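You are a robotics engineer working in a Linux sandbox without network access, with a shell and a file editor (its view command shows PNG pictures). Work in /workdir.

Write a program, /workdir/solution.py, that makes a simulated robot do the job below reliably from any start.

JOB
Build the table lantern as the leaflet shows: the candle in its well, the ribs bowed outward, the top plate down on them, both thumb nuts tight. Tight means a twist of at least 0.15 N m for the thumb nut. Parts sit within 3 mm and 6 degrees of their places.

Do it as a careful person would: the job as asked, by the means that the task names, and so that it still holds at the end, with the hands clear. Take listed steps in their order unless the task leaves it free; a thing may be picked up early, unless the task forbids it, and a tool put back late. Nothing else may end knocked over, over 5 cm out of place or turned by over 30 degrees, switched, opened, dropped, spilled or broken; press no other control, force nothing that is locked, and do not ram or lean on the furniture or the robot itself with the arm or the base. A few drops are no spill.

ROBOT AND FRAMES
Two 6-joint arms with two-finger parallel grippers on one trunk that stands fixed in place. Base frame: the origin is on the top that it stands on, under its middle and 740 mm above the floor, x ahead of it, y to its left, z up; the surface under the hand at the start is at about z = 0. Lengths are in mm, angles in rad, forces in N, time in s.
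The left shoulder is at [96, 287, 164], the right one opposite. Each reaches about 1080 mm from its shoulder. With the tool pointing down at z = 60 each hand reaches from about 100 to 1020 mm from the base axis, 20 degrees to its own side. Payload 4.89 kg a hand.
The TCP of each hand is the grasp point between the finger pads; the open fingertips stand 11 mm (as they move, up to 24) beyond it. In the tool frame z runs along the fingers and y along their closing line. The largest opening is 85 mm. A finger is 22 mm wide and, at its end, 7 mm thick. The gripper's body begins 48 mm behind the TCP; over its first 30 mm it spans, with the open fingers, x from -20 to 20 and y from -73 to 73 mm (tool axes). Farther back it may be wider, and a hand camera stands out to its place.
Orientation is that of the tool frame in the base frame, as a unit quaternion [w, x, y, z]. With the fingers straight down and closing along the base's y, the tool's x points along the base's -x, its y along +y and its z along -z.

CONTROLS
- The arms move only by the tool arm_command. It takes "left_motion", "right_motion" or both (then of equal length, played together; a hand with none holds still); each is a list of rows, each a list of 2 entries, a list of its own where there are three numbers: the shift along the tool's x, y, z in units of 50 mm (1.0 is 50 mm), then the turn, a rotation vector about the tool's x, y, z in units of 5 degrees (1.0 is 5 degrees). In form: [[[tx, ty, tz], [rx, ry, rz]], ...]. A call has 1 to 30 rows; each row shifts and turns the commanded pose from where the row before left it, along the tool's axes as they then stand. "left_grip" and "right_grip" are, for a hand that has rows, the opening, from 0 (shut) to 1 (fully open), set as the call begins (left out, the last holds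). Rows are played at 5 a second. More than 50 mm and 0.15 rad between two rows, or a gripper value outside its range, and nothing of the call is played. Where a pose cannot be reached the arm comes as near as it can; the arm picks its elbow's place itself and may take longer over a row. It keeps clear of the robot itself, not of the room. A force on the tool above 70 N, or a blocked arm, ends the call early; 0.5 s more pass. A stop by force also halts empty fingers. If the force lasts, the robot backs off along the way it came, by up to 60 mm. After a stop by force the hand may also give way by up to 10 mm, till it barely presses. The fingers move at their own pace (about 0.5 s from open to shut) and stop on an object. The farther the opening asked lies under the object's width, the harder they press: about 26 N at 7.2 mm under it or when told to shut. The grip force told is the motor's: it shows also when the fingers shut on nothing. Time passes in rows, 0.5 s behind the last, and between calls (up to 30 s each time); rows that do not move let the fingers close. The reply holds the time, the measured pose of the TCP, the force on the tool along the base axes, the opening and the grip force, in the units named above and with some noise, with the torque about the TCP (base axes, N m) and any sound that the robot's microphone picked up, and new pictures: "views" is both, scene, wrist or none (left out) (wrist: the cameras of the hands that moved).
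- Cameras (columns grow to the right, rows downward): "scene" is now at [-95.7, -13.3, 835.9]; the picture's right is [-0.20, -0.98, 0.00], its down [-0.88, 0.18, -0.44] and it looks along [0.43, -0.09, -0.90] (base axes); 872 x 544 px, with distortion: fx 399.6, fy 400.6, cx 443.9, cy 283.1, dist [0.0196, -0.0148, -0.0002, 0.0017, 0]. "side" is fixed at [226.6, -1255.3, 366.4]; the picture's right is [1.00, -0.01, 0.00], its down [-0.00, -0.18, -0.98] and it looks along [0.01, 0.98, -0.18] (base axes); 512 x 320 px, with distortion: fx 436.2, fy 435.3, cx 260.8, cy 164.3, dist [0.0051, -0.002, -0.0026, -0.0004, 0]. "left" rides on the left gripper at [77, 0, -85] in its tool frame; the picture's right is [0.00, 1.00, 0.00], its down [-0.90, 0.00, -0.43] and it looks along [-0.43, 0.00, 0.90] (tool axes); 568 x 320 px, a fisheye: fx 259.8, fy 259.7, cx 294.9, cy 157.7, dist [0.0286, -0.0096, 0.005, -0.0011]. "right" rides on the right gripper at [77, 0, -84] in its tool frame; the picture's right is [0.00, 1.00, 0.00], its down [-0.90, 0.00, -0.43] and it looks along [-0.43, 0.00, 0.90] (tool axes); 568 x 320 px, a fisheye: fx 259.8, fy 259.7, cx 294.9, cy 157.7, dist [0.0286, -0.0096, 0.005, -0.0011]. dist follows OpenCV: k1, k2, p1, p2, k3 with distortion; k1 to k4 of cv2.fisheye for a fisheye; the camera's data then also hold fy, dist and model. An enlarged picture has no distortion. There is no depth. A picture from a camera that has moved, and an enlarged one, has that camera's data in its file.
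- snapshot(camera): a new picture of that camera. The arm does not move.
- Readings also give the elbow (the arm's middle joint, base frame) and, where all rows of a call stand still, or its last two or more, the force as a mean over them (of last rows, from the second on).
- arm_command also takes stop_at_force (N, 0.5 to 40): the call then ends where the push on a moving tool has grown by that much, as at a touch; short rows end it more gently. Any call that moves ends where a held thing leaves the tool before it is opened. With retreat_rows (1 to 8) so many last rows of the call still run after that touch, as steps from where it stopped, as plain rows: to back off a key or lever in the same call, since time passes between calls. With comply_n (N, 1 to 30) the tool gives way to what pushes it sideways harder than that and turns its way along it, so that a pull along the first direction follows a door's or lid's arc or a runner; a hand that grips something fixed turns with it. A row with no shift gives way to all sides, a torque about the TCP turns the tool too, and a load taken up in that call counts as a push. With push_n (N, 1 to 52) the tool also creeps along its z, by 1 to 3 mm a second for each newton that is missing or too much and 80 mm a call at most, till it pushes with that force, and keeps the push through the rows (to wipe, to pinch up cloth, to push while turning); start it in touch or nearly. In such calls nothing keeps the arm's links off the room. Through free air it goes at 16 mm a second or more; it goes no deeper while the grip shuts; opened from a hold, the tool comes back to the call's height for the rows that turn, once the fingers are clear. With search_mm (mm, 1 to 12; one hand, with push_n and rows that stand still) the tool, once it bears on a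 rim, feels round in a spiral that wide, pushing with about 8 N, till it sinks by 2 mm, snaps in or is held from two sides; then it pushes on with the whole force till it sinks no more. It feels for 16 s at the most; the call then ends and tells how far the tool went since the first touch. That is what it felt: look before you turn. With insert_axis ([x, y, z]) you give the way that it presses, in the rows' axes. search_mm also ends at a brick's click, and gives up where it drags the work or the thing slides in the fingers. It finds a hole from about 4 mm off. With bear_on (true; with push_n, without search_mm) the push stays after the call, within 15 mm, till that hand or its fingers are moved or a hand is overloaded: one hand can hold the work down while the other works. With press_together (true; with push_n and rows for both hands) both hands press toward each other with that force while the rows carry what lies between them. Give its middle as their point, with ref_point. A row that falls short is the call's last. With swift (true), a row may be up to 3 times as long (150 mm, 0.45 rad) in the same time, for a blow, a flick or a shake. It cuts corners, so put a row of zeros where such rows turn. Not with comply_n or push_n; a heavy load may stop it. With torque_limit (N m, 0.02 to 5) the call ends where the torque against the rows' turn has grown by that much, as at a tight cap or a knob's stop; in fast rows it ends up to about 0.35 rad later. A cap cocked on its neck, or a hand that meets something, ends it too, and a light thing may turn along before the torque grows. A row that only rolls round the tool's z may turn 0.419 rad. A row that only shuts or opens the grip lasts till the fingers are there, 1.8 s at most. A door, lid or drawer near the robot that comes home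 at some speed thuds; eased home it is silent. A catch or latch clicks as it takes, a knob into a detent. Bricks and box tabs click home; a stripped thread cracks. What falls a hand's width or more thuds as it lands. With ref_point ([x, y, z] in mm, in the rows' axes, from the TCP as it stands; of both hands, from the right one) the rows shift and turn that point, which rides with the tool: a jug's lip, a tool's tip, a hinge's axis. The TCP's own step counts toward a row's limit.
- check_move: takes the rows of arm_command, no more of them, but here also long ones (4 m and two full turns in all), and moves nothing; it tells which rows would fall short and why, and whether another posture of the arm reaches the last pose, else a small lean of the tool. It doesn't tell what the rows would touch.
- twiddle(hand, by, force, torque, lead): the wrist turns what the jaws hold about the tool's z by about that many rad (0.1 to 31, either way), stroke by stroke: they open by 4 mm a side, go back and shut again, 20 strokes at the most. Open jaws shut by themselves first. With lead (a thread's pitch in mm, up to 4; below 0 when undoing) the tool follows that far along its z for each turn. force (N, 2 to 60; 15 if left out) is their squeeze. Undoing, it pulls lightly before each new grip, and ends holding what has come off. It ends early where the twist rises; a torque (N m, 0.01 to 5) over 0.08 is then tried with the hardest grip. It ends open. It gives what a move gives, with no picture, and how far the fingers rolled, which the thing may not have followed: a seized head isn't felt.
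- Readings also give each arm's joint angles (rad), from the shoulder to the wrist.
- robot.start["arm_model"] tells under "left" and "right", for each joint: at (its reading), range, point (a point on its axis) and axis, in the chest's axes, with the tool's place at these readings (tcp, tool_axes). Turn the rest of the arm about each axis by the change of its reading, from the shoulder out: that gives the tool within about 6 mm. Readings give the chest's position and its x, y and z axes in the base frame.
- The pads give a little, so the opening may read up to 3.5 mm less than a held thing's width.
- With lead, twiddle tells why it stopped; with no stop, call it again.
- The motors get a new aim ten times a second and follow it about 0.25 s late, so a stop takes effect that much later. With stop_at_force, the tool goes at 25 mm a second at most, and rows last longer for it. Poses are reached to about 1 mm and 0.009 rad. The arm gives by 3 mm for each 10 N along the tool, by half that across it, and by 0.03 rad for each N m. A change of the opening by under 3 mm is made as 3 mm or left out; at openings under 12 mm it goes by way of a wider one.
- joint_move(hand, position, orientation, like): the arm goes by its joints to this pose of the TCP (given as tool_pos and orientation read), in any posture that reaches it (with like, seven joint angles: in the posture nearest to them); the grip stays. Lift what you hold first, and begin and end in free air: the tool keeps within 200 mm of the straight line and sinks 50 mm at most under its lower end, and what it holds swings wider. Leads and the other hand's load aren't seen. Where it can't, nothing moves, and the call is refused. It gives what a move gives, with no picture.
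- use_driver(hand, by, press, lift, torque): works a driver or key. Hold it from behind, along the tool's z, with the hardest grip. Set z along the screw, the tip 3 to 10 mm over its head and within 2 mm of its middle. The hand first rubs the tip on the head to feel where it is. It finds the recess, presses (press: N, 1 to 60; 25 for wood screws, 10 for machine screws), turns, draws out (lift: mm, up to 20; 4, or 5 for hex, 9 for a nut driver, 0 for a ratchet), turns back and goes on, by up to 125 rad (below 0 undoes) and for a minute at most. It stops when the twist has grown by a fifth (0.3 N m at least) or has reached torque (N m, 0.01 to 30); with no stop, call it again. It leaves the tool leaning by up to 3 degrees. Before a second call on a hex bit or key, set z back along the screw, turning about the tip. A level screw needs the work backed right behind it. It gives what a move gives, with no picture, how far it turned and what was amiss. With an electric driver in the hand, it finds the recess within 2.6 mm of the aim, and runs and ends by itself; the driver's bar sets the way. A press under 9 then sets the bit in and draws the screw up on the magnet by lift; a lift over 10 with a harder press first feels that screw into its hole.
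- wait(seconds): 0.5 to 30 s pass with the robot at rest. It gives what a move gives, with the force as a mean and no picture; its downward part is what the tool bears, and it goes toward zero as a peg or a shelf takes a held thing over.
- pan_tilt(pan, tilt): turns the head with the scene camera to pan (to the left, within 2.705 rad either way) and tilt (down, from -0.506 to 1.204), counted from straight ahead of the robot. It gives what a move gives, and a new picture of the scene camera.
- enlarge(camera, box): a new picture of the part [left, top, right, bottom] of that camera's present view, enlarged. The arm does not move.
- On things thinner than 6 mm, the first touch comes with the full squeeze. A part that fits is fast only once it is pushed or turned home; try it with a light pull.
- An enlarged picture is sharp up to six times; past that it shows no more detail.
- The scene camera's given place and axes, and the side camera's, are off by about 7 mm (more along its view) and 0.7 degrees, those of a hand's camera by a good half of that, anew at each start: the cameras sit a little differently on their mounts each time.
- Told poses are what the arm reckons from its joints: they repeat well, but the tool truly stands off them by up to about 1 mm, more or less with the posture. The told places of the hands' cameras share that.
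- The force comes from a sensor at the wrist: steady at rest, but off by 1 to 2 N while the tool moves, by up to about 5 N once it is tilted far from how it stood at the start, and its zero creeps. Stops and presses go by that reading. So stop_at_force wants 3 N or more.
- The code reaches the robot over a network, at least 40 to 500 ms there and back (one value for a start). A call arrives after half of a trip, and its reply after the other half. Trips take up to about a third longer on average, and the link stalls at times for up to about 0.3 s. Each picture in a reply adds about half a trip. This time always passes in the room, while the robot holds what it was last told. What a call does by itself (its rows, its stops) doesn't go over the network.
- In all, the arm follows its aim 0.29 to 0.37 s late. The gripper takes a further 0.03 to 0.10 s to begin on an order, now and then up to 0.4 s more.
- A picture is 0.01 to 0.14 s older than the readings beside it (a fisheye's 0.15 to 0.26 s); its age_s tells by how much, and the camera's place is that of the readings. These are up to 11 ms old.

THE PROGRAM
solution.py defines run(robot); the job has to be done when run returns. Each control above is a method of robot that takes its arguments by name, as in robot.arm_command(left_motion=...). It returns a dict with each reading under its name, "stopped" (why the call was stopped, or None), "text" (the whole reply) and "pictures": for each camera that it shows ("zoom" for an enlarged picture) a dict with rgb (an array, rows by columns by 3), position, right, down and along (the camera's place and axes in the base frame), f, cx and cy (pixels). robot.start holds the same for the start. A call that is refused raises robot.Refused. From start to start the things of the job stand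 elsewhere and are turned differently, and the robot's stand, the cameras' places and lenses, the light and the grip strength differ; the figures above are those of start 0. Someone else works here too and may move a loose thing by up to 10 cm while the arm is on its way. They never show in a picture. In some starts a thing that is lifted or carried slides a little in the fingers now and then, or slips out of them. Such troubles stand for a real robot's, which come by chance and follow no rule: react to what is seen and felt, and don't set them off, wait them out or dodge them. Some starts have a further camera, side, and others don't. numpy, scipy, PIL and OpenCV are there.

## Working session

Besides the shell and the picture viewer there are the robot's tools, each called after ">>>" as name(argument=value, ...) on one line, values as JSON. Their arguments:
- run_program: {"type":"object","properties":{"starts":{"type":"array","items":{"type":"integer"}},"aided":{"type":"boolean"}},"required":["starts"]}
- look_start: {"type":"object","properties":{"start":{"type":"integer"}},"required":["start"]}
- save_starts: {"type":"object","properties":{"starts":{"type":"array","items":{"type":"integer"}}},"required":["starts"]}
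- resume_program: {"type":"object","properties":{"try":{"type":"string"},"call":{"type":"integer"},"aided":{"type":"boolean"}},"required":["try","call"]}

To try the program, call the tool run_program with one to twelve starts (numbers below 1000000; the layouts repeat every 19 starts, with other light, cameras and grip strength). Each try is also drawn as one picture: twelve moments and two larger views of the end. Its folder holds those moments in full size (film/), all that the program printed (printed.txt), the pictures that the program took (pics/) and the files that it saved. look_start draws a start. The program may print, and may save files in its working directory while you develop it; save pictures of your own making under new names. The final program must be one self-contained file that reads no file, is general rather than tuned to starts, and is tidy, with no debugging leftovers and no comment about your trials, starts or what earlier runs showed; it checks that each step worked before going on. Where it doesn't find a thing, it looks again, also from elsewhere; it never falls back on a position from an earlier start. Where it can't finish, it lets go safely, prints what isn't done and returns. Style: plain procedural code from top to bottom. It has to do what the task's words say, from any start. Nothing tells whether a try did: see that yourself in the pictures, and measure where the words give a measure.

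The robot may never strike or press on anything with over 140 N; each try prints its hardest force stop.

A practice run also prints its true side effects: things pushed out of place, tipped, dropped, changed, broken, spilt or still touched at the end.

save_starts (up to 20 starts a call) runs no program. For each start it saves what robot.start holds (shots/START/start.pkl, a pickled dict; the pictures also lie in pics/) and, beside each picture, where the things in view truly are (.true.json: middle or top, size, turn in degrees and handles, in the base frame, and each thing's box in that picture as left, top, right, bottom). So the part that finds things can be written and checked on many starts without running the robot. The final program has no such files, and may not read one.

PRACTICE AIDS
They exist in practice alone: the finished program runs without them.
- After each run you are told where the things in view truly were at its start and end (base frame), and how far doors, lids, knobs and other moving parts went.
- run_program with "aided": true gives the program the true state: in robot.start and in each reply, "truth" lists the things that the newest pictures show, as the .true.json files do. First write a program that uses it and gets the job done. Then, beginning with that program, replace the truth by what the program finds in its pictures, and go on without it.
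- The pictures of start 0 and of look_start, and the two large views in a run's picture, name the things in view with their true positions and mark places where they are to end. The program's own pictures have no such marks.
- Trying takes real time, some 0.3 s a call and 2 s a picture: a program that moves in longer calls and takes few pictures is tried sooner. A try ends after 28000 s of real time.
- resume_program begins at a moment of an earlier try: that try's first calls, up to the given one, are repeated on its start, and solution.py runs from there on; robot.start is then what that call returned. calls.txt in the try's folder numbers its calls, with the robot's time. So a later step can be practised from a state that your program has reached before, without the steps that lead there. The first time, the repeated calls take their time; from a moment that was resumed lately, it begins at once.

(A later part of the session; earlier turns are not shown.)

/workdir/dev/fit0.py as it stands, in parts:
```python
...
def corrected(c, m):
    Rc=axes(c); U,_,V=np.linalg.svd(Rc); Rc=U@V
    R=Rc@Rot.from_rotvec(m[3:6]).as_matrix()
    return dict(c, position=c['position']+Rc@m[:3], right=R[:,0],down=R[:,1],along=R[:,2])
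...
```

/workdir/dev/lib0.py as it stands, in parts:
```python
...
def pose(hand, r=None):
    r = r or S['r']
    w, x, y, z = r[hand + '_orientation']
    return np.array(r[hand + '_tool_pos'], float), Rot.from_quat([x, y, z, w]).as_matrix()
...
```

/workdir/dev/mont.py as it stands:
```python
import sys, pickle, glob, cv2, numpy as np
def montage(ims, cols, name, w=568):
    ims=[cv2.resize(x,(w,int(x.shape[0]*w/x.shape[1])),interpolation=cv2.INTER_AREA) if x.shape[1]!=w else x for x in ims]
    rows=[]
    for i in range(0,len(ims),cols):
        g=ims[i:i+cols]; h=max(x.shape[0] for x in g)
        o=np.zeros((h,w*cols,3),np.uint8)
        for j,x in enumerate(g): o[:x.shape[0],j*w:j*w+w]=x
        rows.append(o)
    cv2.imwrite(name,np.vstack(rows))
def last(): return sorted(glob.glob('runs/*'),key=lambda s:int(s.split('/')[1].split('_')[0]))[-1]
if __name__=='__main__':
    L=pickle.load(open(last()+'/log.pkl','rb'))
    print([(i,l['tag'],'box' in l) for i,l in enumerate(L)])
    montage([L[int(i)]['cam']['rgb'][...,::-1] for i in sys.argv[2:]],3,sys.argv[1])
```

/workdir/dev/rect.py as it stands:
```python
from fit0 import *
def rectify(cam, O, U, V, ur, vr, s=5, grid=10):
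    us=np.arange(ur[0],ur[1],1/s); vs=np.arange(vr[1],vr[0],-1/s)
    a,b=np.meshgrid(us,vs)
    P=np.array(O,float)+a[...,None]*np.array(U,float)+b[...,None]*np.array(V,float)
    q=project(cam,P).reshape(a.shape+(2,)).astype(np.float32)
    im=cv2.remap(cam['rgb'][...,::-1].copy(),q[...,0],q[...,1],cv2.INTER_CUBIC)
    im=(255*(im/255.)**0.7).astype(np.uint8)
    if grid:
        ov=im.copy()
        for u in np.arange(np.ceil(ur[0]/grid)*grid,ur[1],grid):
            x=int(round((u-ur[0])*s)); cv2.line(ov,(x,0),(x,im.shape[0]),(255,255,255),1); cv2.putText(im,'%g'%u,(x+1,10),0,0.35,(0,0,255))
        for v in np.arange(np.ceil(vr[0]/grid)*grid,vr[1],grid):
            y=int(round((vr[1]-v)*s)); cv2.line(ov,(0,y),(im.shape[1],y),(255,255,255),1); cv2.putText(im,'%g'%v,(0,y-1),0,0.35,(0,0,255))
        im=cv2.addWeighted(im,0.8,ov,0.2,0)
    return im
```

View /workdir/tmp/a.png

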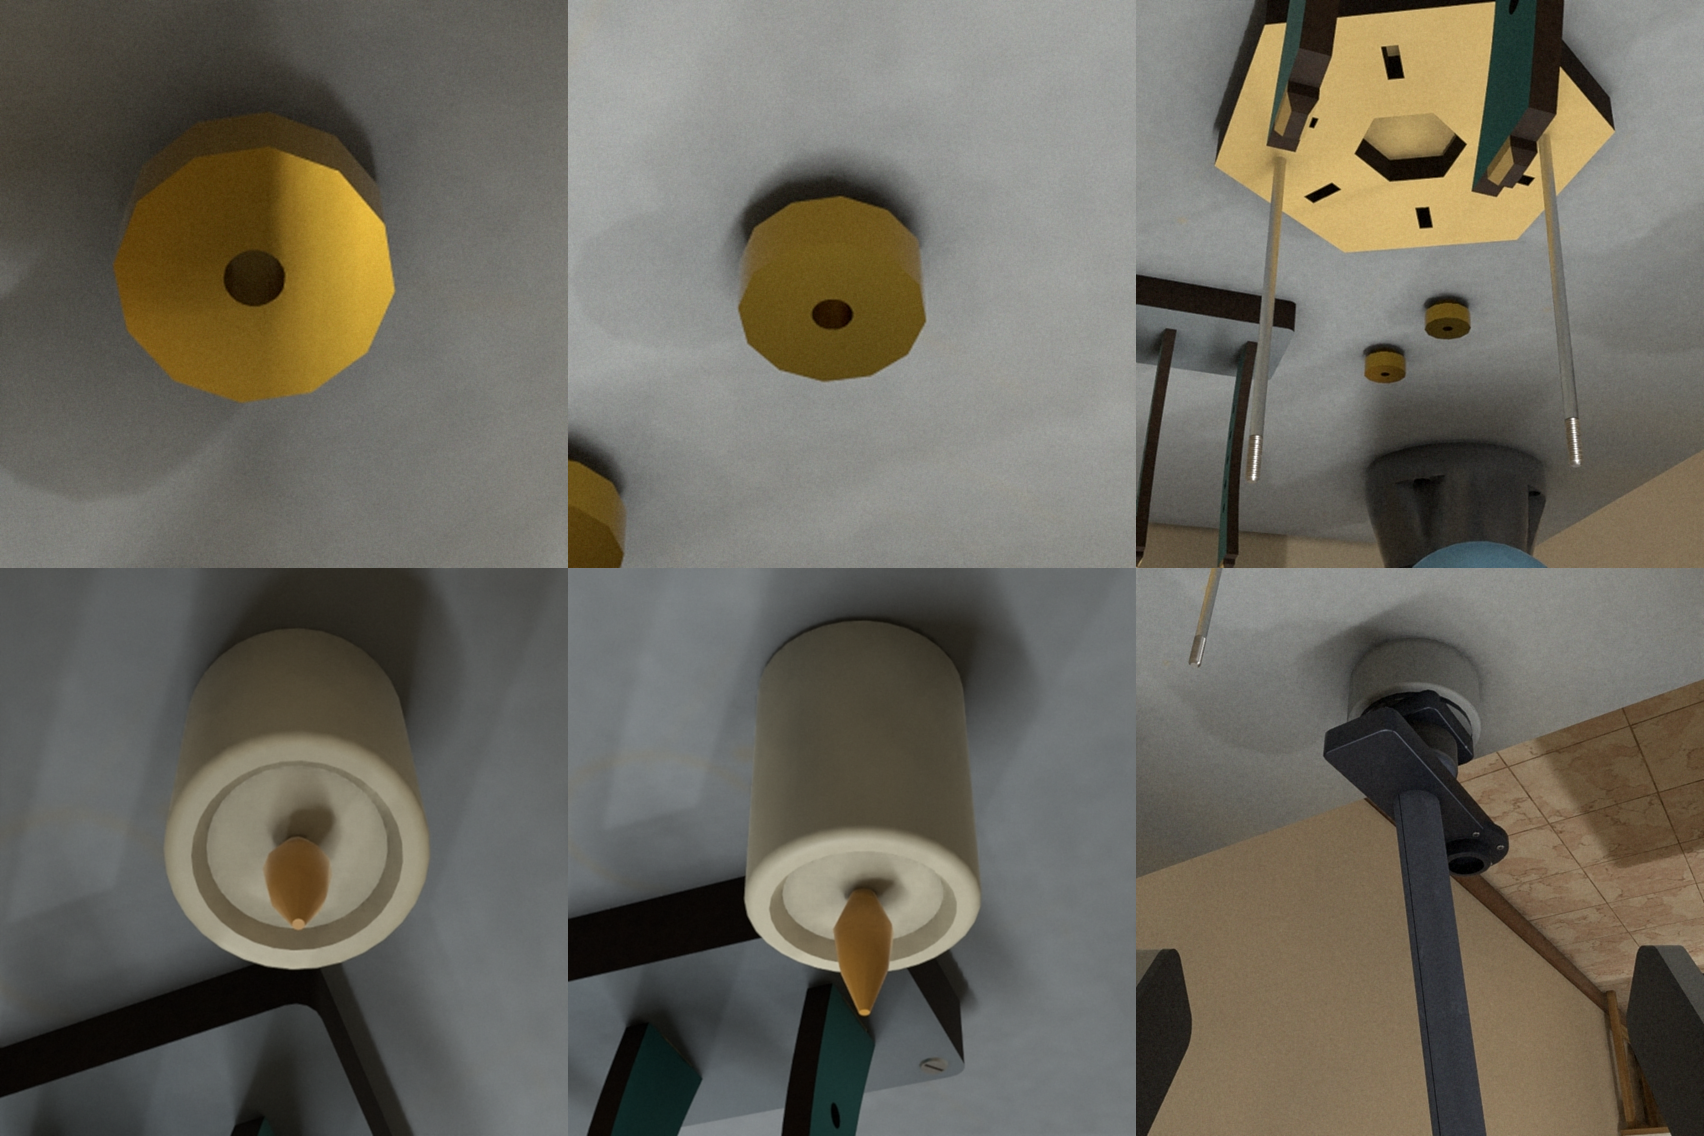

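```bash
cd /workdir; python3 - <<'E'
import json,glob,pickle,numpy as np
np.set_printoptions(suppress=True,precision=2,linewidth=200)
for s in range(19):
    T={}
    for f in sorted(glob.glob(f'shots/{s}/pics/*.true.json')):
        for t in json.load(open(f))['things']:
            T[(t['name'],tuple(t['centre']))]=t
    def g(n): return ' '.join('(%d,%d|%d)'%(t['centre'][0],t['centre'][1],t['yaw']) for k,t in T.items() if k[0]==n)
    ribs=np.array([t['centre'] for k,t in T.items() if k[0]=='lantern rib'])
    st=pickle.load(open(f'shots/{s}/start.pkl','rb'))
    print(s,'x0',ribs[:,0].min(),'y',ribs[:,1].min(),ribs[:,1].max(),'base',g('lantern base'),'top',g('top plate'),'can',g('electric candle'),'nut',g('thumb nut'),'leaf',g('leaflet'),'L',np.round(st['left_tool_pos']).astype(int),'R',np.round(st['right_tool_pos']).astype(int), 'PT' if 'head pan, tilt' in st else '', 'side' if 'side' in st['pictures'] else '')
st=pickle.load(open('shots/0/start.pkl','rb'))
print([k for k in st]); 
for h in ('left','right'): print(h, st['arm_model'][h])
print(st['text'][:1500])
E
```

```text
0 x0 270.0 y -127.0 226.0 base (242,20|-153) top (242,-310|177) can (393,296|33) nut (170,161|-126) (184,228|-90) leaf (543,-7|-87) L [540 410 302] R [ 546 -127  271] PT side
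1 x0 320.0 y -127.0 226.0 base (253,64|-133) top (262,-285|76) can (449,237|85) nut (431,361|-83) (202,225|94) leaf (587,-25|-79) L [649 439 269] R [554 -88 277]  side
2 x0 320.0 y -27.0 327.0 base (265,156|-17) top (488,-180|10) can (462,222|6) nut (490,320|140) (310,469|-127) leaf (629,-650|-90) L [281 658 298] R [ 654 -282  272]  side
3 x0 320.0 y -127.0 226.0 base (356,98|14) top (408,-316|160) can (494,271|-176) nut (188,57|-177) (187,238|-62) leaf (575,8|-93) L [525 345 343] R [556 -76 274]  side
4 x0 220.0 y -27.0 327.0 base (162,113|-175) top (353,-237|137) can (162,271|-66) nut (234,535|-165) (245,249|-176) leaf (521,109|-92) (529,-650|-90) L [298 369 278] R [ 513 -282  272]  side
5 x0 270.0 y -127.0 227.0 base (343,22|152) top (374,-328|-134) can (390,298|110) nut (319,170|-82) (347,439|-5) leaf (579,50|-90) L [526 307 343] R [553 -95 327]  side
6 x0 220.0 y -27.0 327.0 base (312,120|97) top (265,-173|103) can (260,454|-115) nut (331,246|-46) (404,446|-11) leaf (529,-650|-90) (513,103|-92) L [455 492 245] R [ 513 -282  272] PT side
7 x0 320.0 y -127.0 227.0 base (272,78|-34) top (464,-337|-52) can (563,390|-177) nut (358,322|111) (420,329|50) leaf (605,57|-87) L [594 328 274] R [ 534 -172  283]  side
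8 x0 320.0 y -177.0 176.0 base (302,-25|148) top (197,-254|-28) can (359,257|26) nut (327,427|-133) (447,79|111) leaf (618,3|-90) L [513 226 294] R [ 632 -299  320]  side
9 x0 220.0 y -177.0 176.0 base (218,33|-132) top (415,-368|-145) can (383,308|-84) nut (304,306|-115) (102,194|-179) leaf (482,-3|-95) L [529 305 338] R [ 562 -272  324] PT side
10 x0 320.0 y -77.0 277.0 base (312,136|-127) top (492,-260|-54) can (163,310|-127) nut (450,325|-39) (476,460|116) leaf (631,116|-89) L [468 448 267] R [ 653 -282  268]  side
11 x0 320.0 y -177.0 176.0 base (267,-38|-178) top (419,-396|21) can (369,345|-168) nut (224,262|-121) (473,289|-146) leaf (572,11|-98) L [606 190 307] R [ 520 -211  273] PT side
12 x0 320.0 y -177.0 176.0 base (362,39|77) top (423,-343|-175) can (402,328|-179) nut (371,268|-74) (124,280|96) leaf (609,71|-95) L [516 223 317] R [ 545 -132  298]  side
13 x0 270.0 y -227.0 127.0 base (354,-83|119) top (290,-418|-25) can (383,262|-64) nut (192,227|146) (335,58|-155) leaf (579,-50|-90) L [607 122 290] R [ 471 -304  283]  side
14 x0 220.0 y -27.0 327.0 base (211,127|54) top (230,-170|-96) can (87,276|-87) nut (151,337|15) (361,351|-116) leaf (529,150|-90) (529,-650|-90) L [281 383 282] R [ 513 -282  272] PT side
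15 x0 320.0 y -77.0 277.0 base (288,65|-80) top (299,-206|99) can (326,463|-47) nut (216,239|119) (398,333|-10) leaf (620,45|-91) L [443 454 271] R [ 653 -282  271]  side
16 x0 270.0 y -27.0 327.0 base (345,123|119) top (337,-241|71) can (154,214|117) nut (310,399|136) (364,382|-104) leaf (581,161|-91) L [408 491 274] R [ 513 -282  272]  side
17 x0 220.0 y -127.0 226.0 base (207,102|-168) top (274,-270|96) can (276,358|29) nut (67,126|-50) (274,432|-92) leaf (513,69|-88) L [586 489 244] R [388  14 352]  side
18 x0 270.0 y -177.0 176.0 base (251,-22|-131) top (249,-379|-23) can (105,166|-116) nut (313,249|160) (533,270|39) leaf (542,-4|-89) L [515 221 242] R [ 557 -279  281] PT side
['stopped', 'text', 'clock', 'left_tool_pos', 'left_orientation', 'left_ft_force', 'left_wrist_torque', 'left_width', 'left_gripper_force', 'left_joint angles', 'left_elbow', 'right_tool_pos', 'right_orientation', 'right_ft_force', 'right_wrist_torque', 'right_width', 'right_gripper_force', 'right_joint angles', 'right_elbow', 'chest position', 'chest axes', 'head pan, tilt', 'pictures', 'arm_model']
left {'at': [-0.26302, -0.06754, 0.0, 1.74987, 1.68162, 1.57097, -0.26232], 'range': [[-2.96706, 2.96706], [-1.65806, 1.95477], [0.0, 0.0], [0.03491, 2.86234], [-1.15192, 4.76475], [-2.96706, 2.96706], [-3.05433, 3.05433]], 'point': [[60.0, 420.0, 0.0], [95.9, 286.7, 0.0], [95.9, 286.7, 0.0], [34.1, 405.8, 424.1], [410.3, 507.1, 380.4], [443.3, 384.4, 380.4], [539.8, 410.4, 280.4]], 'axis': [[0.0, 0.0, -1.0], [-0.26, 0.9656, 0.0], [0.0, 0.0, 0.0], [-0.26, 0.9656, 0.0], [0.26, -0.9656, 0.0], [0.9656, 0.26, -0.0008], [0.0008, 0.0001, 1.0]], 'slides': [False, False, False, False, False, False, False], 'tcp': [539.7, 410.4, 138.3], 'tool_axes': [[-1.0, -0.0006, 0.0008], [-0.0006, 1.0, -0.0001], [-0.0008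, -0.0001, -1.0]]}
right {'at': [0.30491, 0.15813, 0.0, 1.59401, 1.75126, 1.57097, 0.30561], 'range': [[-2.96706, 2.96706], [-1.65806, 1.95477], [0.0, 0.0], [0.03491, 2.86234], [-1.15192, 4.76475], [-2.96706, 2.96706], [-3.05433, 3.05433]], 'point': [[60.0, -420.0, 0.0], [18.6, -288.4, 0.0], [18.6, -288.4, 0.0], [121.7, -393.2, 419.7], [489.5, -277.5, 349.0], [451.4, -156.3, 349.0], [546.7, -126.3, 249.0]], 'axis': [[0.0, 0.0, 1.0], [-0.3003, 0.9539, 0.0], [0.0, 0.0, 0.0], [-0.3003, 0.9539, 0.0], [0.3003, -0.9539, 0.0], [-0.9539, -0.3003, 0.0009], [-0.0008, -0.0004, -1.0]], 'slides': [False, False, False, False, False, False, False], 'tcp': [546.6, -126.4, 106.9], 'tool_axes': [[-1.0, 0.0007, 0.0008], [0.0007, 1.0, -0.0004], [-0.0008, -0.0004, -1.0]]}
clock: 0.0
left_tool_pos: [539.6, 410.3, 302.4]
left_orientation: [0.0, 0.0, 1.0, 0.0]
left_ft_force: [0.0, 0.0, 0.0]
left_wrist_torque: [0.0, 0.0, 0.0]
left_width: 85.2
left_gripper_force: 0.0
left_joint angles: [-0.264, -0.068, 0.0, 1.751, 1.681, 1.571, -0.262]
left_elbow: [34.0, 405.9, 588.0]
right_tool_pos: [546.5, -126.6, 270.9]
right_orientation: [0.0, 0.001, 1.0, 0.0]
right_ft_force: [0.0, 0.0, 0.0]
right_wrist_torque: [0.0, 0.0, 0.0]
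right_width: 85.2
right_gripper_force: 0.0
right_joint angles: [0.305, 0.159, 0.0, 1.593, 1.751, 1.571, 0.305]
right_elbow: [122.1, -392.9, 584.0]
chest position: [0.1, -0.1, 164.1]
chest axes: [[1.0, -0.0002, 0.0], [0.0002, 1.0, 0.0], [0.0, 0.0, 1.0]]
head pan, tilt: [-0.204, 1.115]
```

```bash
cd /workdir; cat dev/e4.py; cat dev/e5.py; cat dev/geo1.py | head -40; python3 - <<'E'
import pickle
for r in ('004','007'):
    L=pickle.load(open(f'runs/{r}_start0/log.pkl','rb'))
    print([(i,l['tag'],l['hand'][0],'box' in l) for i,l in enumerate(L)])
E
```

```text
def run(robot):
    np.set_printoptions(suppress=True, linewidth=160)
    keep(robot.start)
    move(robot, 'right', [400, -126, 330])
    move(robot, 'right', [270, -121, 220], down(90), grip=0.3)
    c = shot(robot, 'right', 'pre')
    move(robot, 'right', [270, -121, 160], down(90))
    c = shot(robot, 'right', 'pre')
    move(robot, 'right', [270, -121, 124], down(90), step=10, stop_at_force=10)
    c = shot(robot, 'right', 'pre')
    r = keep(robot.arm_command(right_motion=[[[0, 0, 0], [0, 0, 0]]] * 2, right_grip=0))
    print(r['text'])
    c = shot(robot, 'right', 'held')
    for z in (126, 128, 132, 140):
        move(robot, 'right', [270, -121, z], down(90), step=2)
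    move(robot, 'right', [270, -121, 260], down(90))
    c = shot(robot, 'right', 'held')
    zoom(robot, 'right', c, ring([270, -121], 25, [130, 260]), 'held')
    move(robot, 'right', [270, -121, 330], down(0))
    move(robot, 'left', [400, 350, 350])
    move(robot, 'left', [400, 300, 350], down(-90))
    for tgt, d, pitch, rad, zs in (([270, -121, 330], 330, -62, 60, [210, 450]), ([270, -121, 235], 240, -60, 22, [205, 260]), ([270, -121, 330], 240, -62, 22, [290, 360])):
        p, R = aim(tgt, d, -90, pitch)
        print(p)
        move(robot, 'left', p, R)
        for yaw in (0, 90):
            move(robot, 'right', [270, -121, 330], down(yaw))
            c = shot(robot, 'left', 'side')
            zoom(robot, 'left', c, ring([270, -121], rad, zs), 'side')
    pickle.dump(LOG, open('log.pkl', 'wb'))
import io, contextlib
def mv(*a, **k):
    with contextlib.redirect_stdout(io.StringIO()):
        return move(*a, **k)
def run(robot):
    np.set_printoptions(suppress=True, linewidth=160)
    keep(robot.start)
    ribs = sorted([t['centre'] for t in robot.start['truth'] if t['name'] == 'lantern rib' and t['yaw'] < 0])
    p, R = pose('right')
    mv(robot, 'right', [p[0], p[1], 340])
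    mv(robot, 'right', [ribs[0][0], ribs[0][1], 340], down(90), grip=0.25)
    for c in ribs:
        x, y = c[0], c[1] + 4
        out = []
        def note(r):
            p, R = pose('right')
            t = min((t for t in r['truth'] if t['name'] == 'lantern rib'), key=lambda t: np.linalg.norm(np.array(t['centre']) - p + [0, 0, 50]))
            d = np.array(t['centre']) - p - [0, -4, 75 - 124]
            out.append('%s t%d%s' % (d.round().astype(int).tolist(), t['tilt'], ' ' + r['stopped'] if r['stopped'] else ''))
            return d
        mv(robot, 'right', [x, y, 190], down(90), grip=0.25)
        mv(robot, 'right', [x, y, 124], down(90), step=20)
        r = keep(robot.arm_command(right_motion=[[[0, 0, 0], [0, 0, 0]]] * 2, right_grip=0))
        note(r)
        f = r['right_gripper_force']
        for q, st in (([x, y, 144], 4), ([x, y, 190], 20), ([x, y, 300], 45), ([x, y - 100, 300], 45), ([x, y, 300], 45), ([x, y, 220], 45)):
            d = note(mv(robot, 'right', q, down(90), step=st))
        print('grip', f, out)
        if S['r']['right_width'] < 3: break
        mv(robot, 'right', [x, y, 124 + 15 - d[2]], down(90))
        r = mv(robot, 'right', [x, y, 123 - d[2]], down(90), step=2, stop_at_force=5)
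        print('   put', r['right_tool_pos'][2] - 124 + d[2], r['right_ft_force'], r['stopped'])
        keep(robot.arm_command(right_motion=[[[0, 0, 0], [0, 0, 0]]] * 2, right_grip=0.25))
        mv(robot, 'right', [x, y, 200], down(90))
import sys; sys.path.insert(0,'dev')
from lib0 import *
np.set_printoptions(suppress=True, linewidth=160)
L=pickle.load(open('runs/004_start0/log.pkl','rb'))
cmd=[aim([242,20,18],310,y,p) for y,p in ((0, 0), (0, 25), (60, 0), (120, 0), (-60, 0), (-120,0))]
for i,l in enumerate(L[:12]):
    p,R=cmd[i//2]; c=l['cam']
    q,Q=pose('right',l['r'])
    Rc=np.array([c['right'],c['down'],c['along']]).T
    print(np.round(R.T@(c['position']-p),2),np.round((R.T@Rc).T.ravel(),4), np.round(R.T@(q-p),2))
[(0, 'base', 'r', False), (1, 'base', 'r', True), (2, 'base', 'r', False), (3, 'base', 'r', True), (4, 'base', 'r', False), (5, 'base', 'r', True), (6, 'base', 'r', False), (7, 'base', 'r', True), (8, 'base', 'r', False), (9, 'base', 'r', True), (10, 'base', 'r', False), (11, 'base', 'r', True), (12, 'rib', 'r', False), (13, 'rib', 'r', True), (14, 'rib', 'r', False), (15, 'rib', 'r', True), (16, 'rib', 'r', False), (17, 'rib', 'r', True), (18, 'top', 'r', False), (19, 'top', 'r', True), (20, 'top', 'r', False), (21, 'top', 'r', True), (22, 'top', 'r', False), (23, 'top', 'r', True)]
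[(0, 'pre', 'r', False), (1, 'pre', 'r', False), (2, 'pre', 'r', False), (3, 'held', 'r', False), (4, 'held', 'r', False), (5, 'held', 'r', True), (6, 'side', 'l', False), (7, 'side', 'l', True), (8, 'side', 'l', False), (9, 'side', 'l', True), (10, 'side', 'l', False), (11, 'side', 'l', True), (12, 'side', 'l', False), (13, 'side', 'l', True), (14, 'side', 'l', False), (15, 'side', 'l', True), (16, 'side', 'l', False), (17, 'side', 'l', True)]
```

```bash
cd /workdir; python3 - <<'E'
import sys,pickle; sys.path.insert(0,'dev')
from mont import *
L=pickle.load(open('runs/007_start0/log.pkl','rb'))
montage([L[i]['cam']['rgb'][...,::-1] for i in (7,9,11,13,15,17)],3,'tmp/a.png')
E
```

```text
(no output)
```

View /workdir/tmp/a.png

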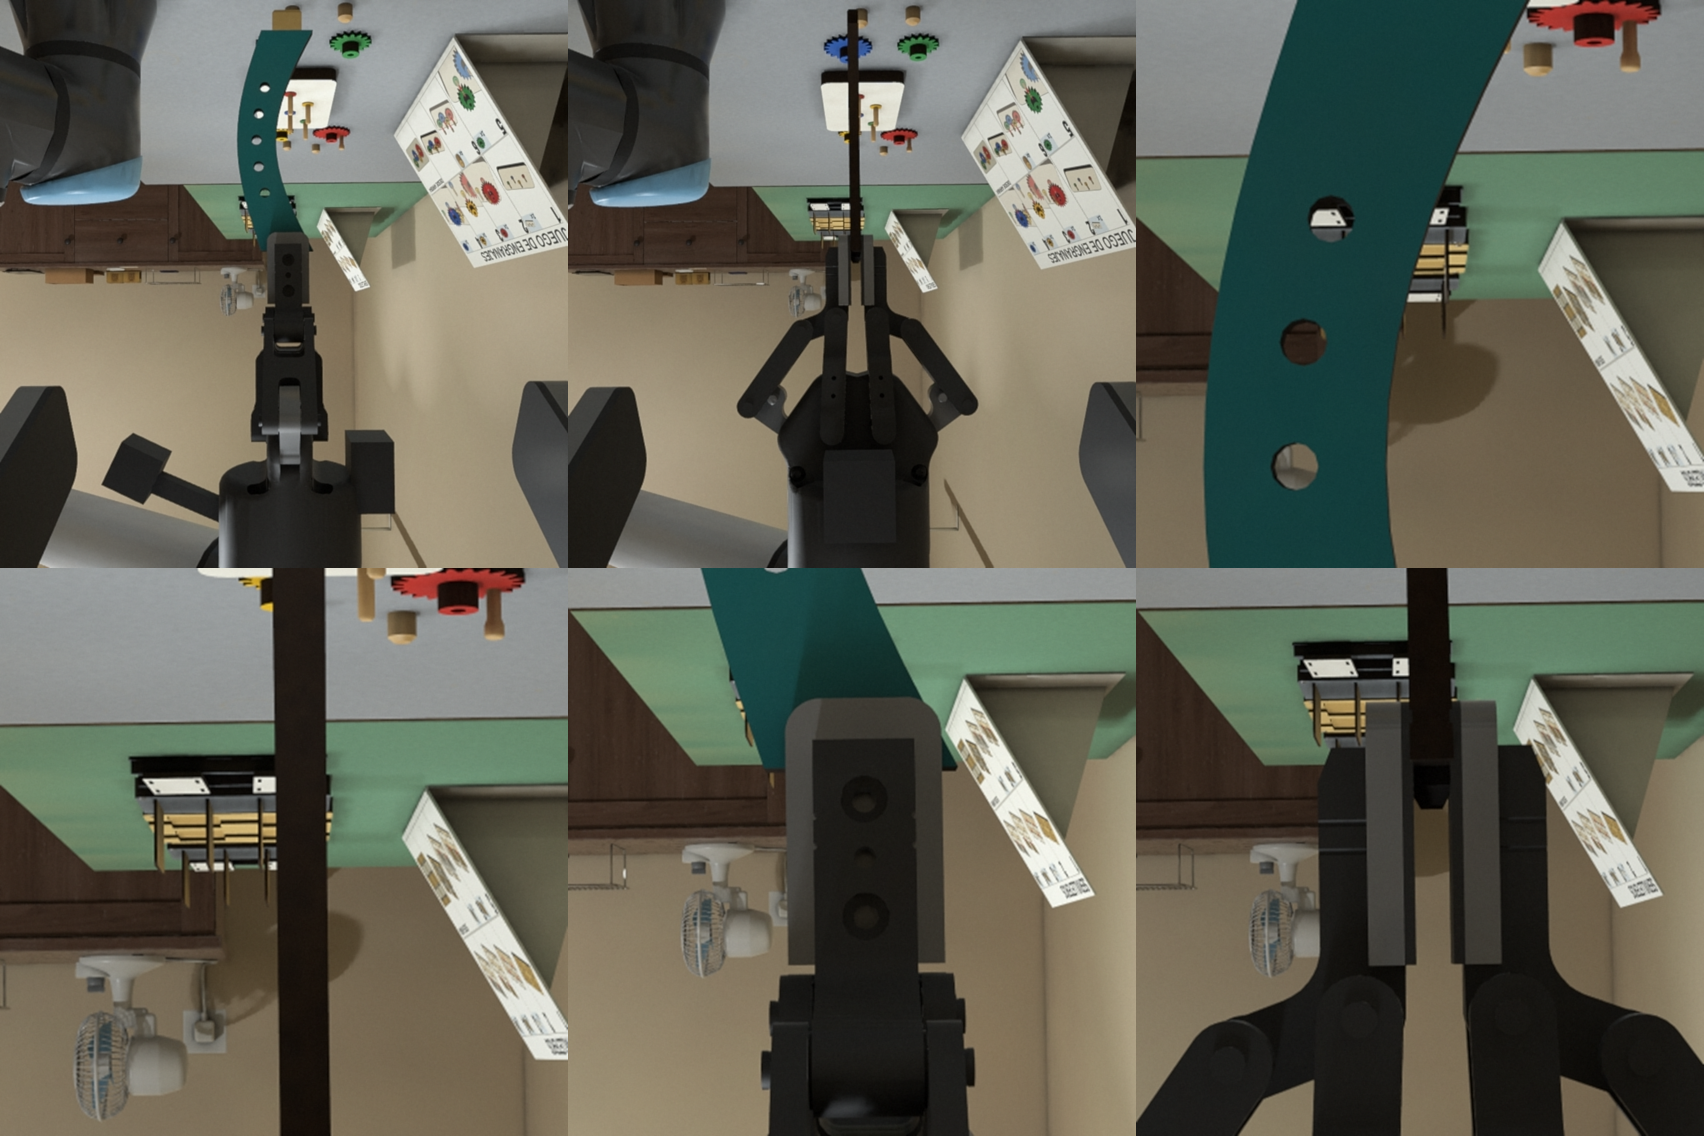

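```bash
cd /workdir; cat > dev/geo2.py <<'E'
from rect import *
L=pickle.load(open('runs/007_start0/log.pkl','rb'))
c=L[7]['cam']; p,R=pose('right',L[7]['r']); print(p,R)
im=rectify(c,[270,-118,0],[1,0,0],[0,0,1],(-45,30),(165,330),s=7,grid=10)
L4=pickle.load(open('runs/004_start0/log.pkl','rb'))
x=pickle.load(open('tmp/fit0.pkl','rb'))
ims=[im]
for i in (13,15,17):
    c=corrected(L4[i]['cam'],x[:6]); print(c['position'],c['along'])
    ims.append(rectify(c,[267,-120,0],[0,-1,0],[0,0,1],(-30,45),(-5,160),s=7,grid=10))
cv2.imwrite('tmp/a.png',np.hstack(ims))
E
python3 dev/geo2.py
```

```text
[ 270.1 -121.3  329.7] [[-1.    -0.002  0.002]
 [-0.002  1.     0.002]
 [-0.002  0.002 -1.   ]]
[  87.046 -126.031  250.437] [ 0.769  0.009 -0.64 ]
[  65.985 -198.723  231.354] [ 0.813  0.304 -0.496]
[ 268.96  -244.841  336.969] [-0.01   0.431 -0.902]
```

View /workdir/tmp/a.png

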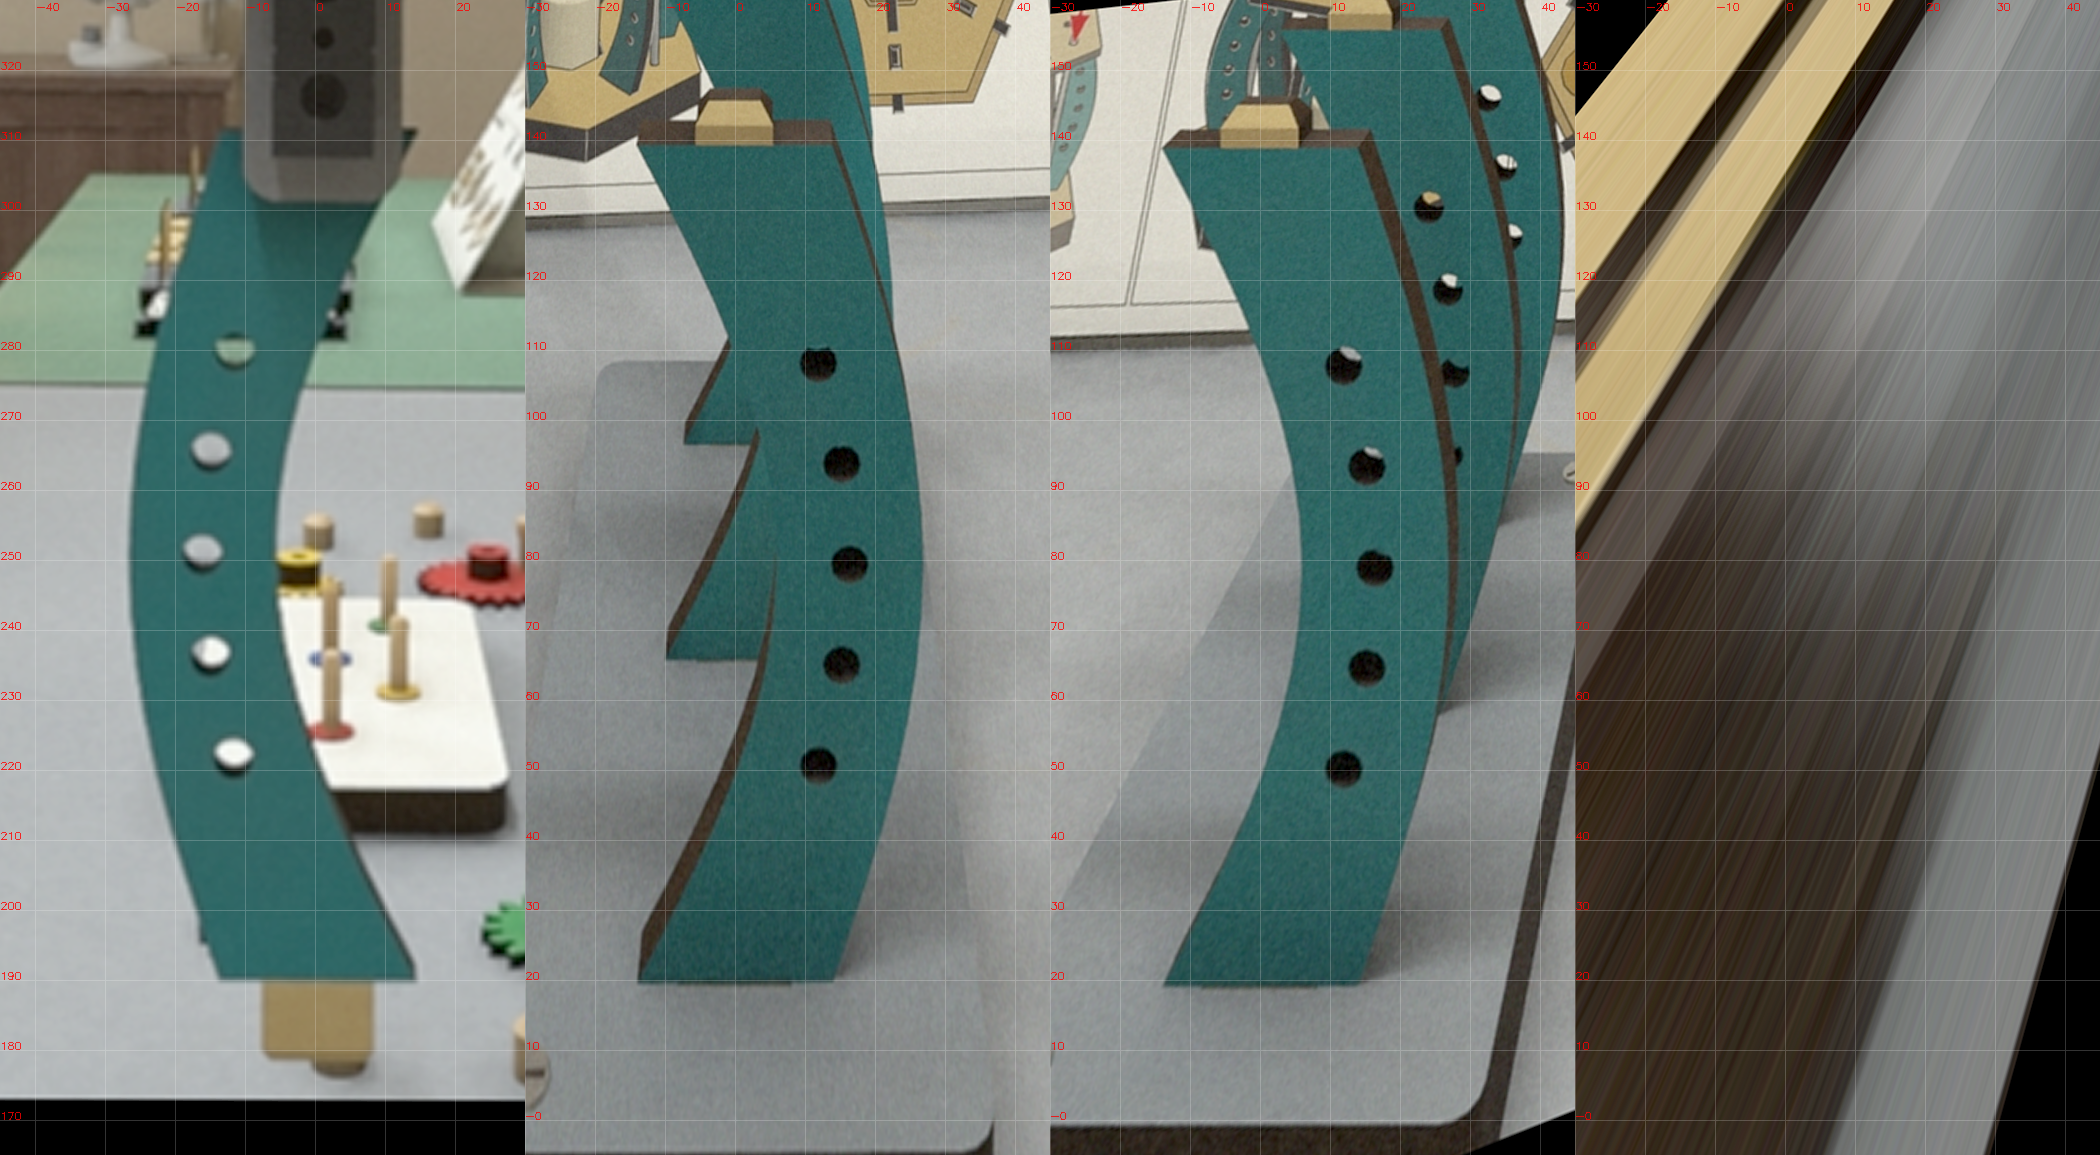

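```bash
cd /workdir; python3 - <<'E'
import sys,pickle,numpy as np; sys.path.insert(0,'dev')
from lib0 import *
np.set_printoptions(suppress=True,precision=4,linewidth=200)
L=pickle.load(open('runs/004_start0/log.pkl','rb'))
for l in L[0:24:2]:
    c=l['cam']; p,R=pose('right',l['r'])
    print(np.round(R.T@(c['position']-p),2), c['position'], c['along'], np.round(R.T@c['along'],4))
print({k:v for k,v in L[0]['cam'].items() if k!='rgb'})
print({k:v for k,v in L[1]['cam'].items() if k!='rgb'}, L[1]['box'])
for s in range(19):
    st=pickle.load(open(f'shots/{s}/start.pkl','rb')); c=st['pictures']['scene']
    o=[]
    for h in ('left','right'):
        p,R=pose(h,st); k=st['pictures'][h]; o.append(np.round(R.T@(k['position']-p),1)); o.append(round(k['f']))
    print(s,np.round(c['position']),np.round(c['along'],2),c['rgb'].shape,round(c['f']),*o,st['pictures']['left']['rgb'].shape, st['arm_model']['left']['point'][0], st['chest position'])
E
```

```text
[ 76.73   0.4  -85.46] [108.5  20.2 298.9] [ 0.43   -0.0001 -0.9029] [-0.4282  0.0044  0.9037]
[ 76.96   0.51 -85.22] [240.4  20.8 327.9] [ 0.0055  0.0041 -1.    ] [-0.4287 -0.0002  0.9035]
[ 76.48  -0.42 -85.43] [176.3 -94.8 298.6] [ 0.2089  0.3697 -0.9054] [-0.4302  0.002   0.9028]
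[ 76.81  -0.42 -85.05] [308.9 -94.8 297.8] [-0.2128  0.3759 -0.9019] [-0.4301 -0.0005  0.9028]
[ 77.26   0.82 -85.21] [175.2 135.9 297.7] [ 0.2213 -0.3756 -0.9   ] [-0.4288  0.0006  0.9034]
[ 78.06   0.17 -85.33] [309.5 136.3 298. ] [-0.2191 -0.375  -0.9008] [-0.4305  0.0001  0.9026]
[ 76.32   0.37 -85.17] [  85.7 -127.4  244.4] [ 0.7721  0.0002 -0.6354] [-0.4284  0.0018  0.9035]
[ 76.39   0.26 -84.93] [  66.3 -200.2  225.2] [ 0.8185  0.2974 -0.4916] [-0.4293  0.0014  0.9032]
[ 77.02  -0.78 -85.24] [ 270.4 -248.5  332. ] [-0.0022  0.4357 -0.9001] [-0.4306  0.0009  0.9026]
[ 76.73   0.7  -85.75] [ 121.8 -309.8  259. ] [ 0.4286  0.0014 -0.9035] [-0.4268 -0.0031  0.9044]
[ 77.65   0.38 -85.17] [ 181.5 -204.9  258.6] [ 0.2154 -0.3769 -0.9008] [-0.4298  0.0011  0.9028]
[ 78.02  -0.23 -84.87] [ 303.2 -205.   258.6] [-0.222  -0.3707 -0.9019] [-0.4301  0.0005  0.9029]
{'position': array([108.5,  20.2, 298.9]), 'right': array([-0.0008,  1.    , -0.0004]), 'down': array([0.9029, 0.001 , 0.43  ]), 'along': array([ 0.43  , -0.0001, -0.9029]), 'f': 259.8, 'cx': 294.9, 'cy': 157.7, 'fy': 259.7, 'dist': array([ 0.0286, -0.0096,  0.005 , -0.0011]), 'model': 'fisheye', 'age_s': 0.2}
{'position': array([108.6,  20.1, 299. ]), 'right': array([-0.0008,  1.    , -0.0002]), 'down': array([0.9029, 0.0009, 0.4299]), 'along': array([ 0.4299,  0.0001, -0.9029]), 'f': 965.5, 'cx': 285.5, 'cy': 321.5, 'age_s': 0.195} [222, 80, 367, 217]
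0 [-96. -13. 836.] [ 0.43 -0.09 -0.9 ] (544, 872, 3) 400 [ 76.5  -0.1 -84.2] 260 [ 76.6   0.6 -85.4] 260 (320, 568, 3) [60.0, 420.0, 0.0] [0.1, -0.1, 164.1]
1 [ 104.   52. 1124.] [ 0.21  0.   -0.98] (544, 872, 3) 578 [ 77.2   0.  -84.3] 260 [ 76.5  -0.9 -85.8] 260 (320, 568, 3) [60.0, 420.0, 0.0] [-0.2, -0.0, 163.9]
2 [ 415.  545. 1133.] [-0.12 -0.37 -0.92] (544, 872, 3) 656 [ 77.    0.5 -84.3] 260 [ 77.3  -0.4 -85.4] 260 (320, 568, 3) [60.0, 420.0, 0.0] [0.0, 0.1, 163.9]
3 [  21.  132. 1021.] [ 0.37 -0.06 -0.93] (544, 872, 3) 749 [ 76.6  -0.2 -84.1] 260 [ 76.7   1.  -85.6] 260 (320, 568, 3) [60.0, 420.0, 0.0] [-0.1, -0.2, 164.0]
4 [ 132.  -32. 1136.] [ 0.11  0.07 -0.99] (544, 872, 3) 737 [ 76.9  -0.2 -84.6] 260 [ 76.3   0.1 -85.5] 260 (320, 568, 3) [60.0, 420.0, 0.0] [0.0, -0.2, 163.9]
5 [   0.  167. 1066.] [ 0.39 -0.15 -0.91] (544, 872, 3) 750 [ 77.    0.1 -84.1] 260 [ 77.1  -0.3 -85.7] 260 (320, 568, 3) [60.0, 420.0, 0.0] [-0.1, 0.0, 164.0]
6 [-94.   8. 837.] [ 0.45  0.05 -0.89] (544, 872, 3) 426 [ 76.4  -0.1 -84.2] 260 [ 76.7   0.3 -85.4] 260 (320, 568, 3) [60.0, 420.0, 0.0] [0.1, 0.1, 163.9]
7 [ 198. -190. 1116.] [ 0.09  0.22 -0.97] (544, 872, 3) 510 [ 77.    0.1 -84.2] 260 [ 76.1   0.6 -85.6] 260 (320, 568, 3) [60.0, 420.0, 0.0] [0.1, 0.1, 163.9]
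8 [  77.  278. 1080.] [ 0.15 -0.33 -0.93] (544, 872, 3) 502 [ 76.9   0.2 -84.2] 260 [ 77.7  -0.6 -85.6] 260 (320, 568, 3) [60.0, 420.0, 0.0] [-0.0, -0.1, 164.1]
9 [-95.  -6. 835.] [ 0.43 -0.04 -0.9 ] (544, 872, 3) 383 [ 77.2   0.1 -84. ] 260 [ 77.1  -0.7 -85.9] 260 (320, 568, 3) [60.0, 420.0, 0.0] [-0.0, 0.0, 164.1]
10 [  88.  206. 1073.] [ 0.32 -0.17 -0.93] (544, 872, 3) 579 [ 77.1  -0.5 -84. ] 260 [ 75.9  -0.2 -85.7] 260 (320, 568, 3) [60.0, 420.0, 0.0] [-0.2, -0.1, 164.0]
11 [-92.  -4. 838.] [ 0.47 -0.02 -0.88] (544, 872, 3) 435 [ 76.6   0.2 -84.1] 260 [ 77.6   0.3 -85.8] 260 (320, 568, 3) [60.0, 420.0, 0.0] [-0.0, -0.0, 163.8]
12 [  80.   36. 1044.] [ 0.24 -0.08 -0.97] (544, 872, 3) 629 [ 76.8  -0.5 -84.2] 260 [ 76.2   0.8 -85.4] 260 (320, 568, 3) [60.0, 420.0, 0.0] [0.0, -0.0, 163.9]
13 [  23. -169. 1002.] [ 0.39  0.09 -0.92] (544, 872, 3) 662 [ 76.8   0.2 -84.2] 260 [ 77.5   0.  -85.2] 260 (320, 568, 3) [60.0, 420.0, 0.0] [0.0, -0.1, 164.1]
14 [-98.   9. 834.] [ 0.41  0.06 -0.91] (544, 872, 3) 354 [ 77.2   0.4 -84.2] 260 [ 77.9  -0.8 -85.3] 260 (320, 568, 3) [60.0, 420.0, 0.0] [-0.0, -0.1, 163.9]
15 [  94.  183. 1086.] [ 0.28 -0.21 -0.94] (544, 872, 3) 545 [ 76.6  -0.6 -84.1] 260 [ 76.8   0.6 -85.7] 260 (320, 568, 3) [60.0, 420.0, 0.0] [0.0, -0.1, 164.0]
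16 [ -19.   20. 1040.] [ 0.32  0.05 -0.94] (544, 872, 3) 750 [ 76.5  -0.1 -84.1] 260 [ 76.9   0.9 -85.8] 260 (320, 568, 3) [60.0, 420.0, 0.0] [-0.1, 0.1, 164.0]
17 [ -15.  -41. 1105.] [ 0.33  0.08 -0.94] (544, 872, 3) 606 [ 77.1  -0.4 -84. ] 260 [ 75.4  -0.6 -84.4] 260 (320, 568, 3) [60.0, 420.0, 0.0] [-0.1, -0.2, 164.2]
18 [-99. -12. 833.] [ 0.4  -0.08 -0.91] (544, 872, 3) 430 [ 76.7   0.2 -84.2] 260 [ 77.5  -0.1 -85.7] 260 (320, 568, 3) [60.0, 420.0, 0.0] [-0.2, -0.1, 164.0]
```

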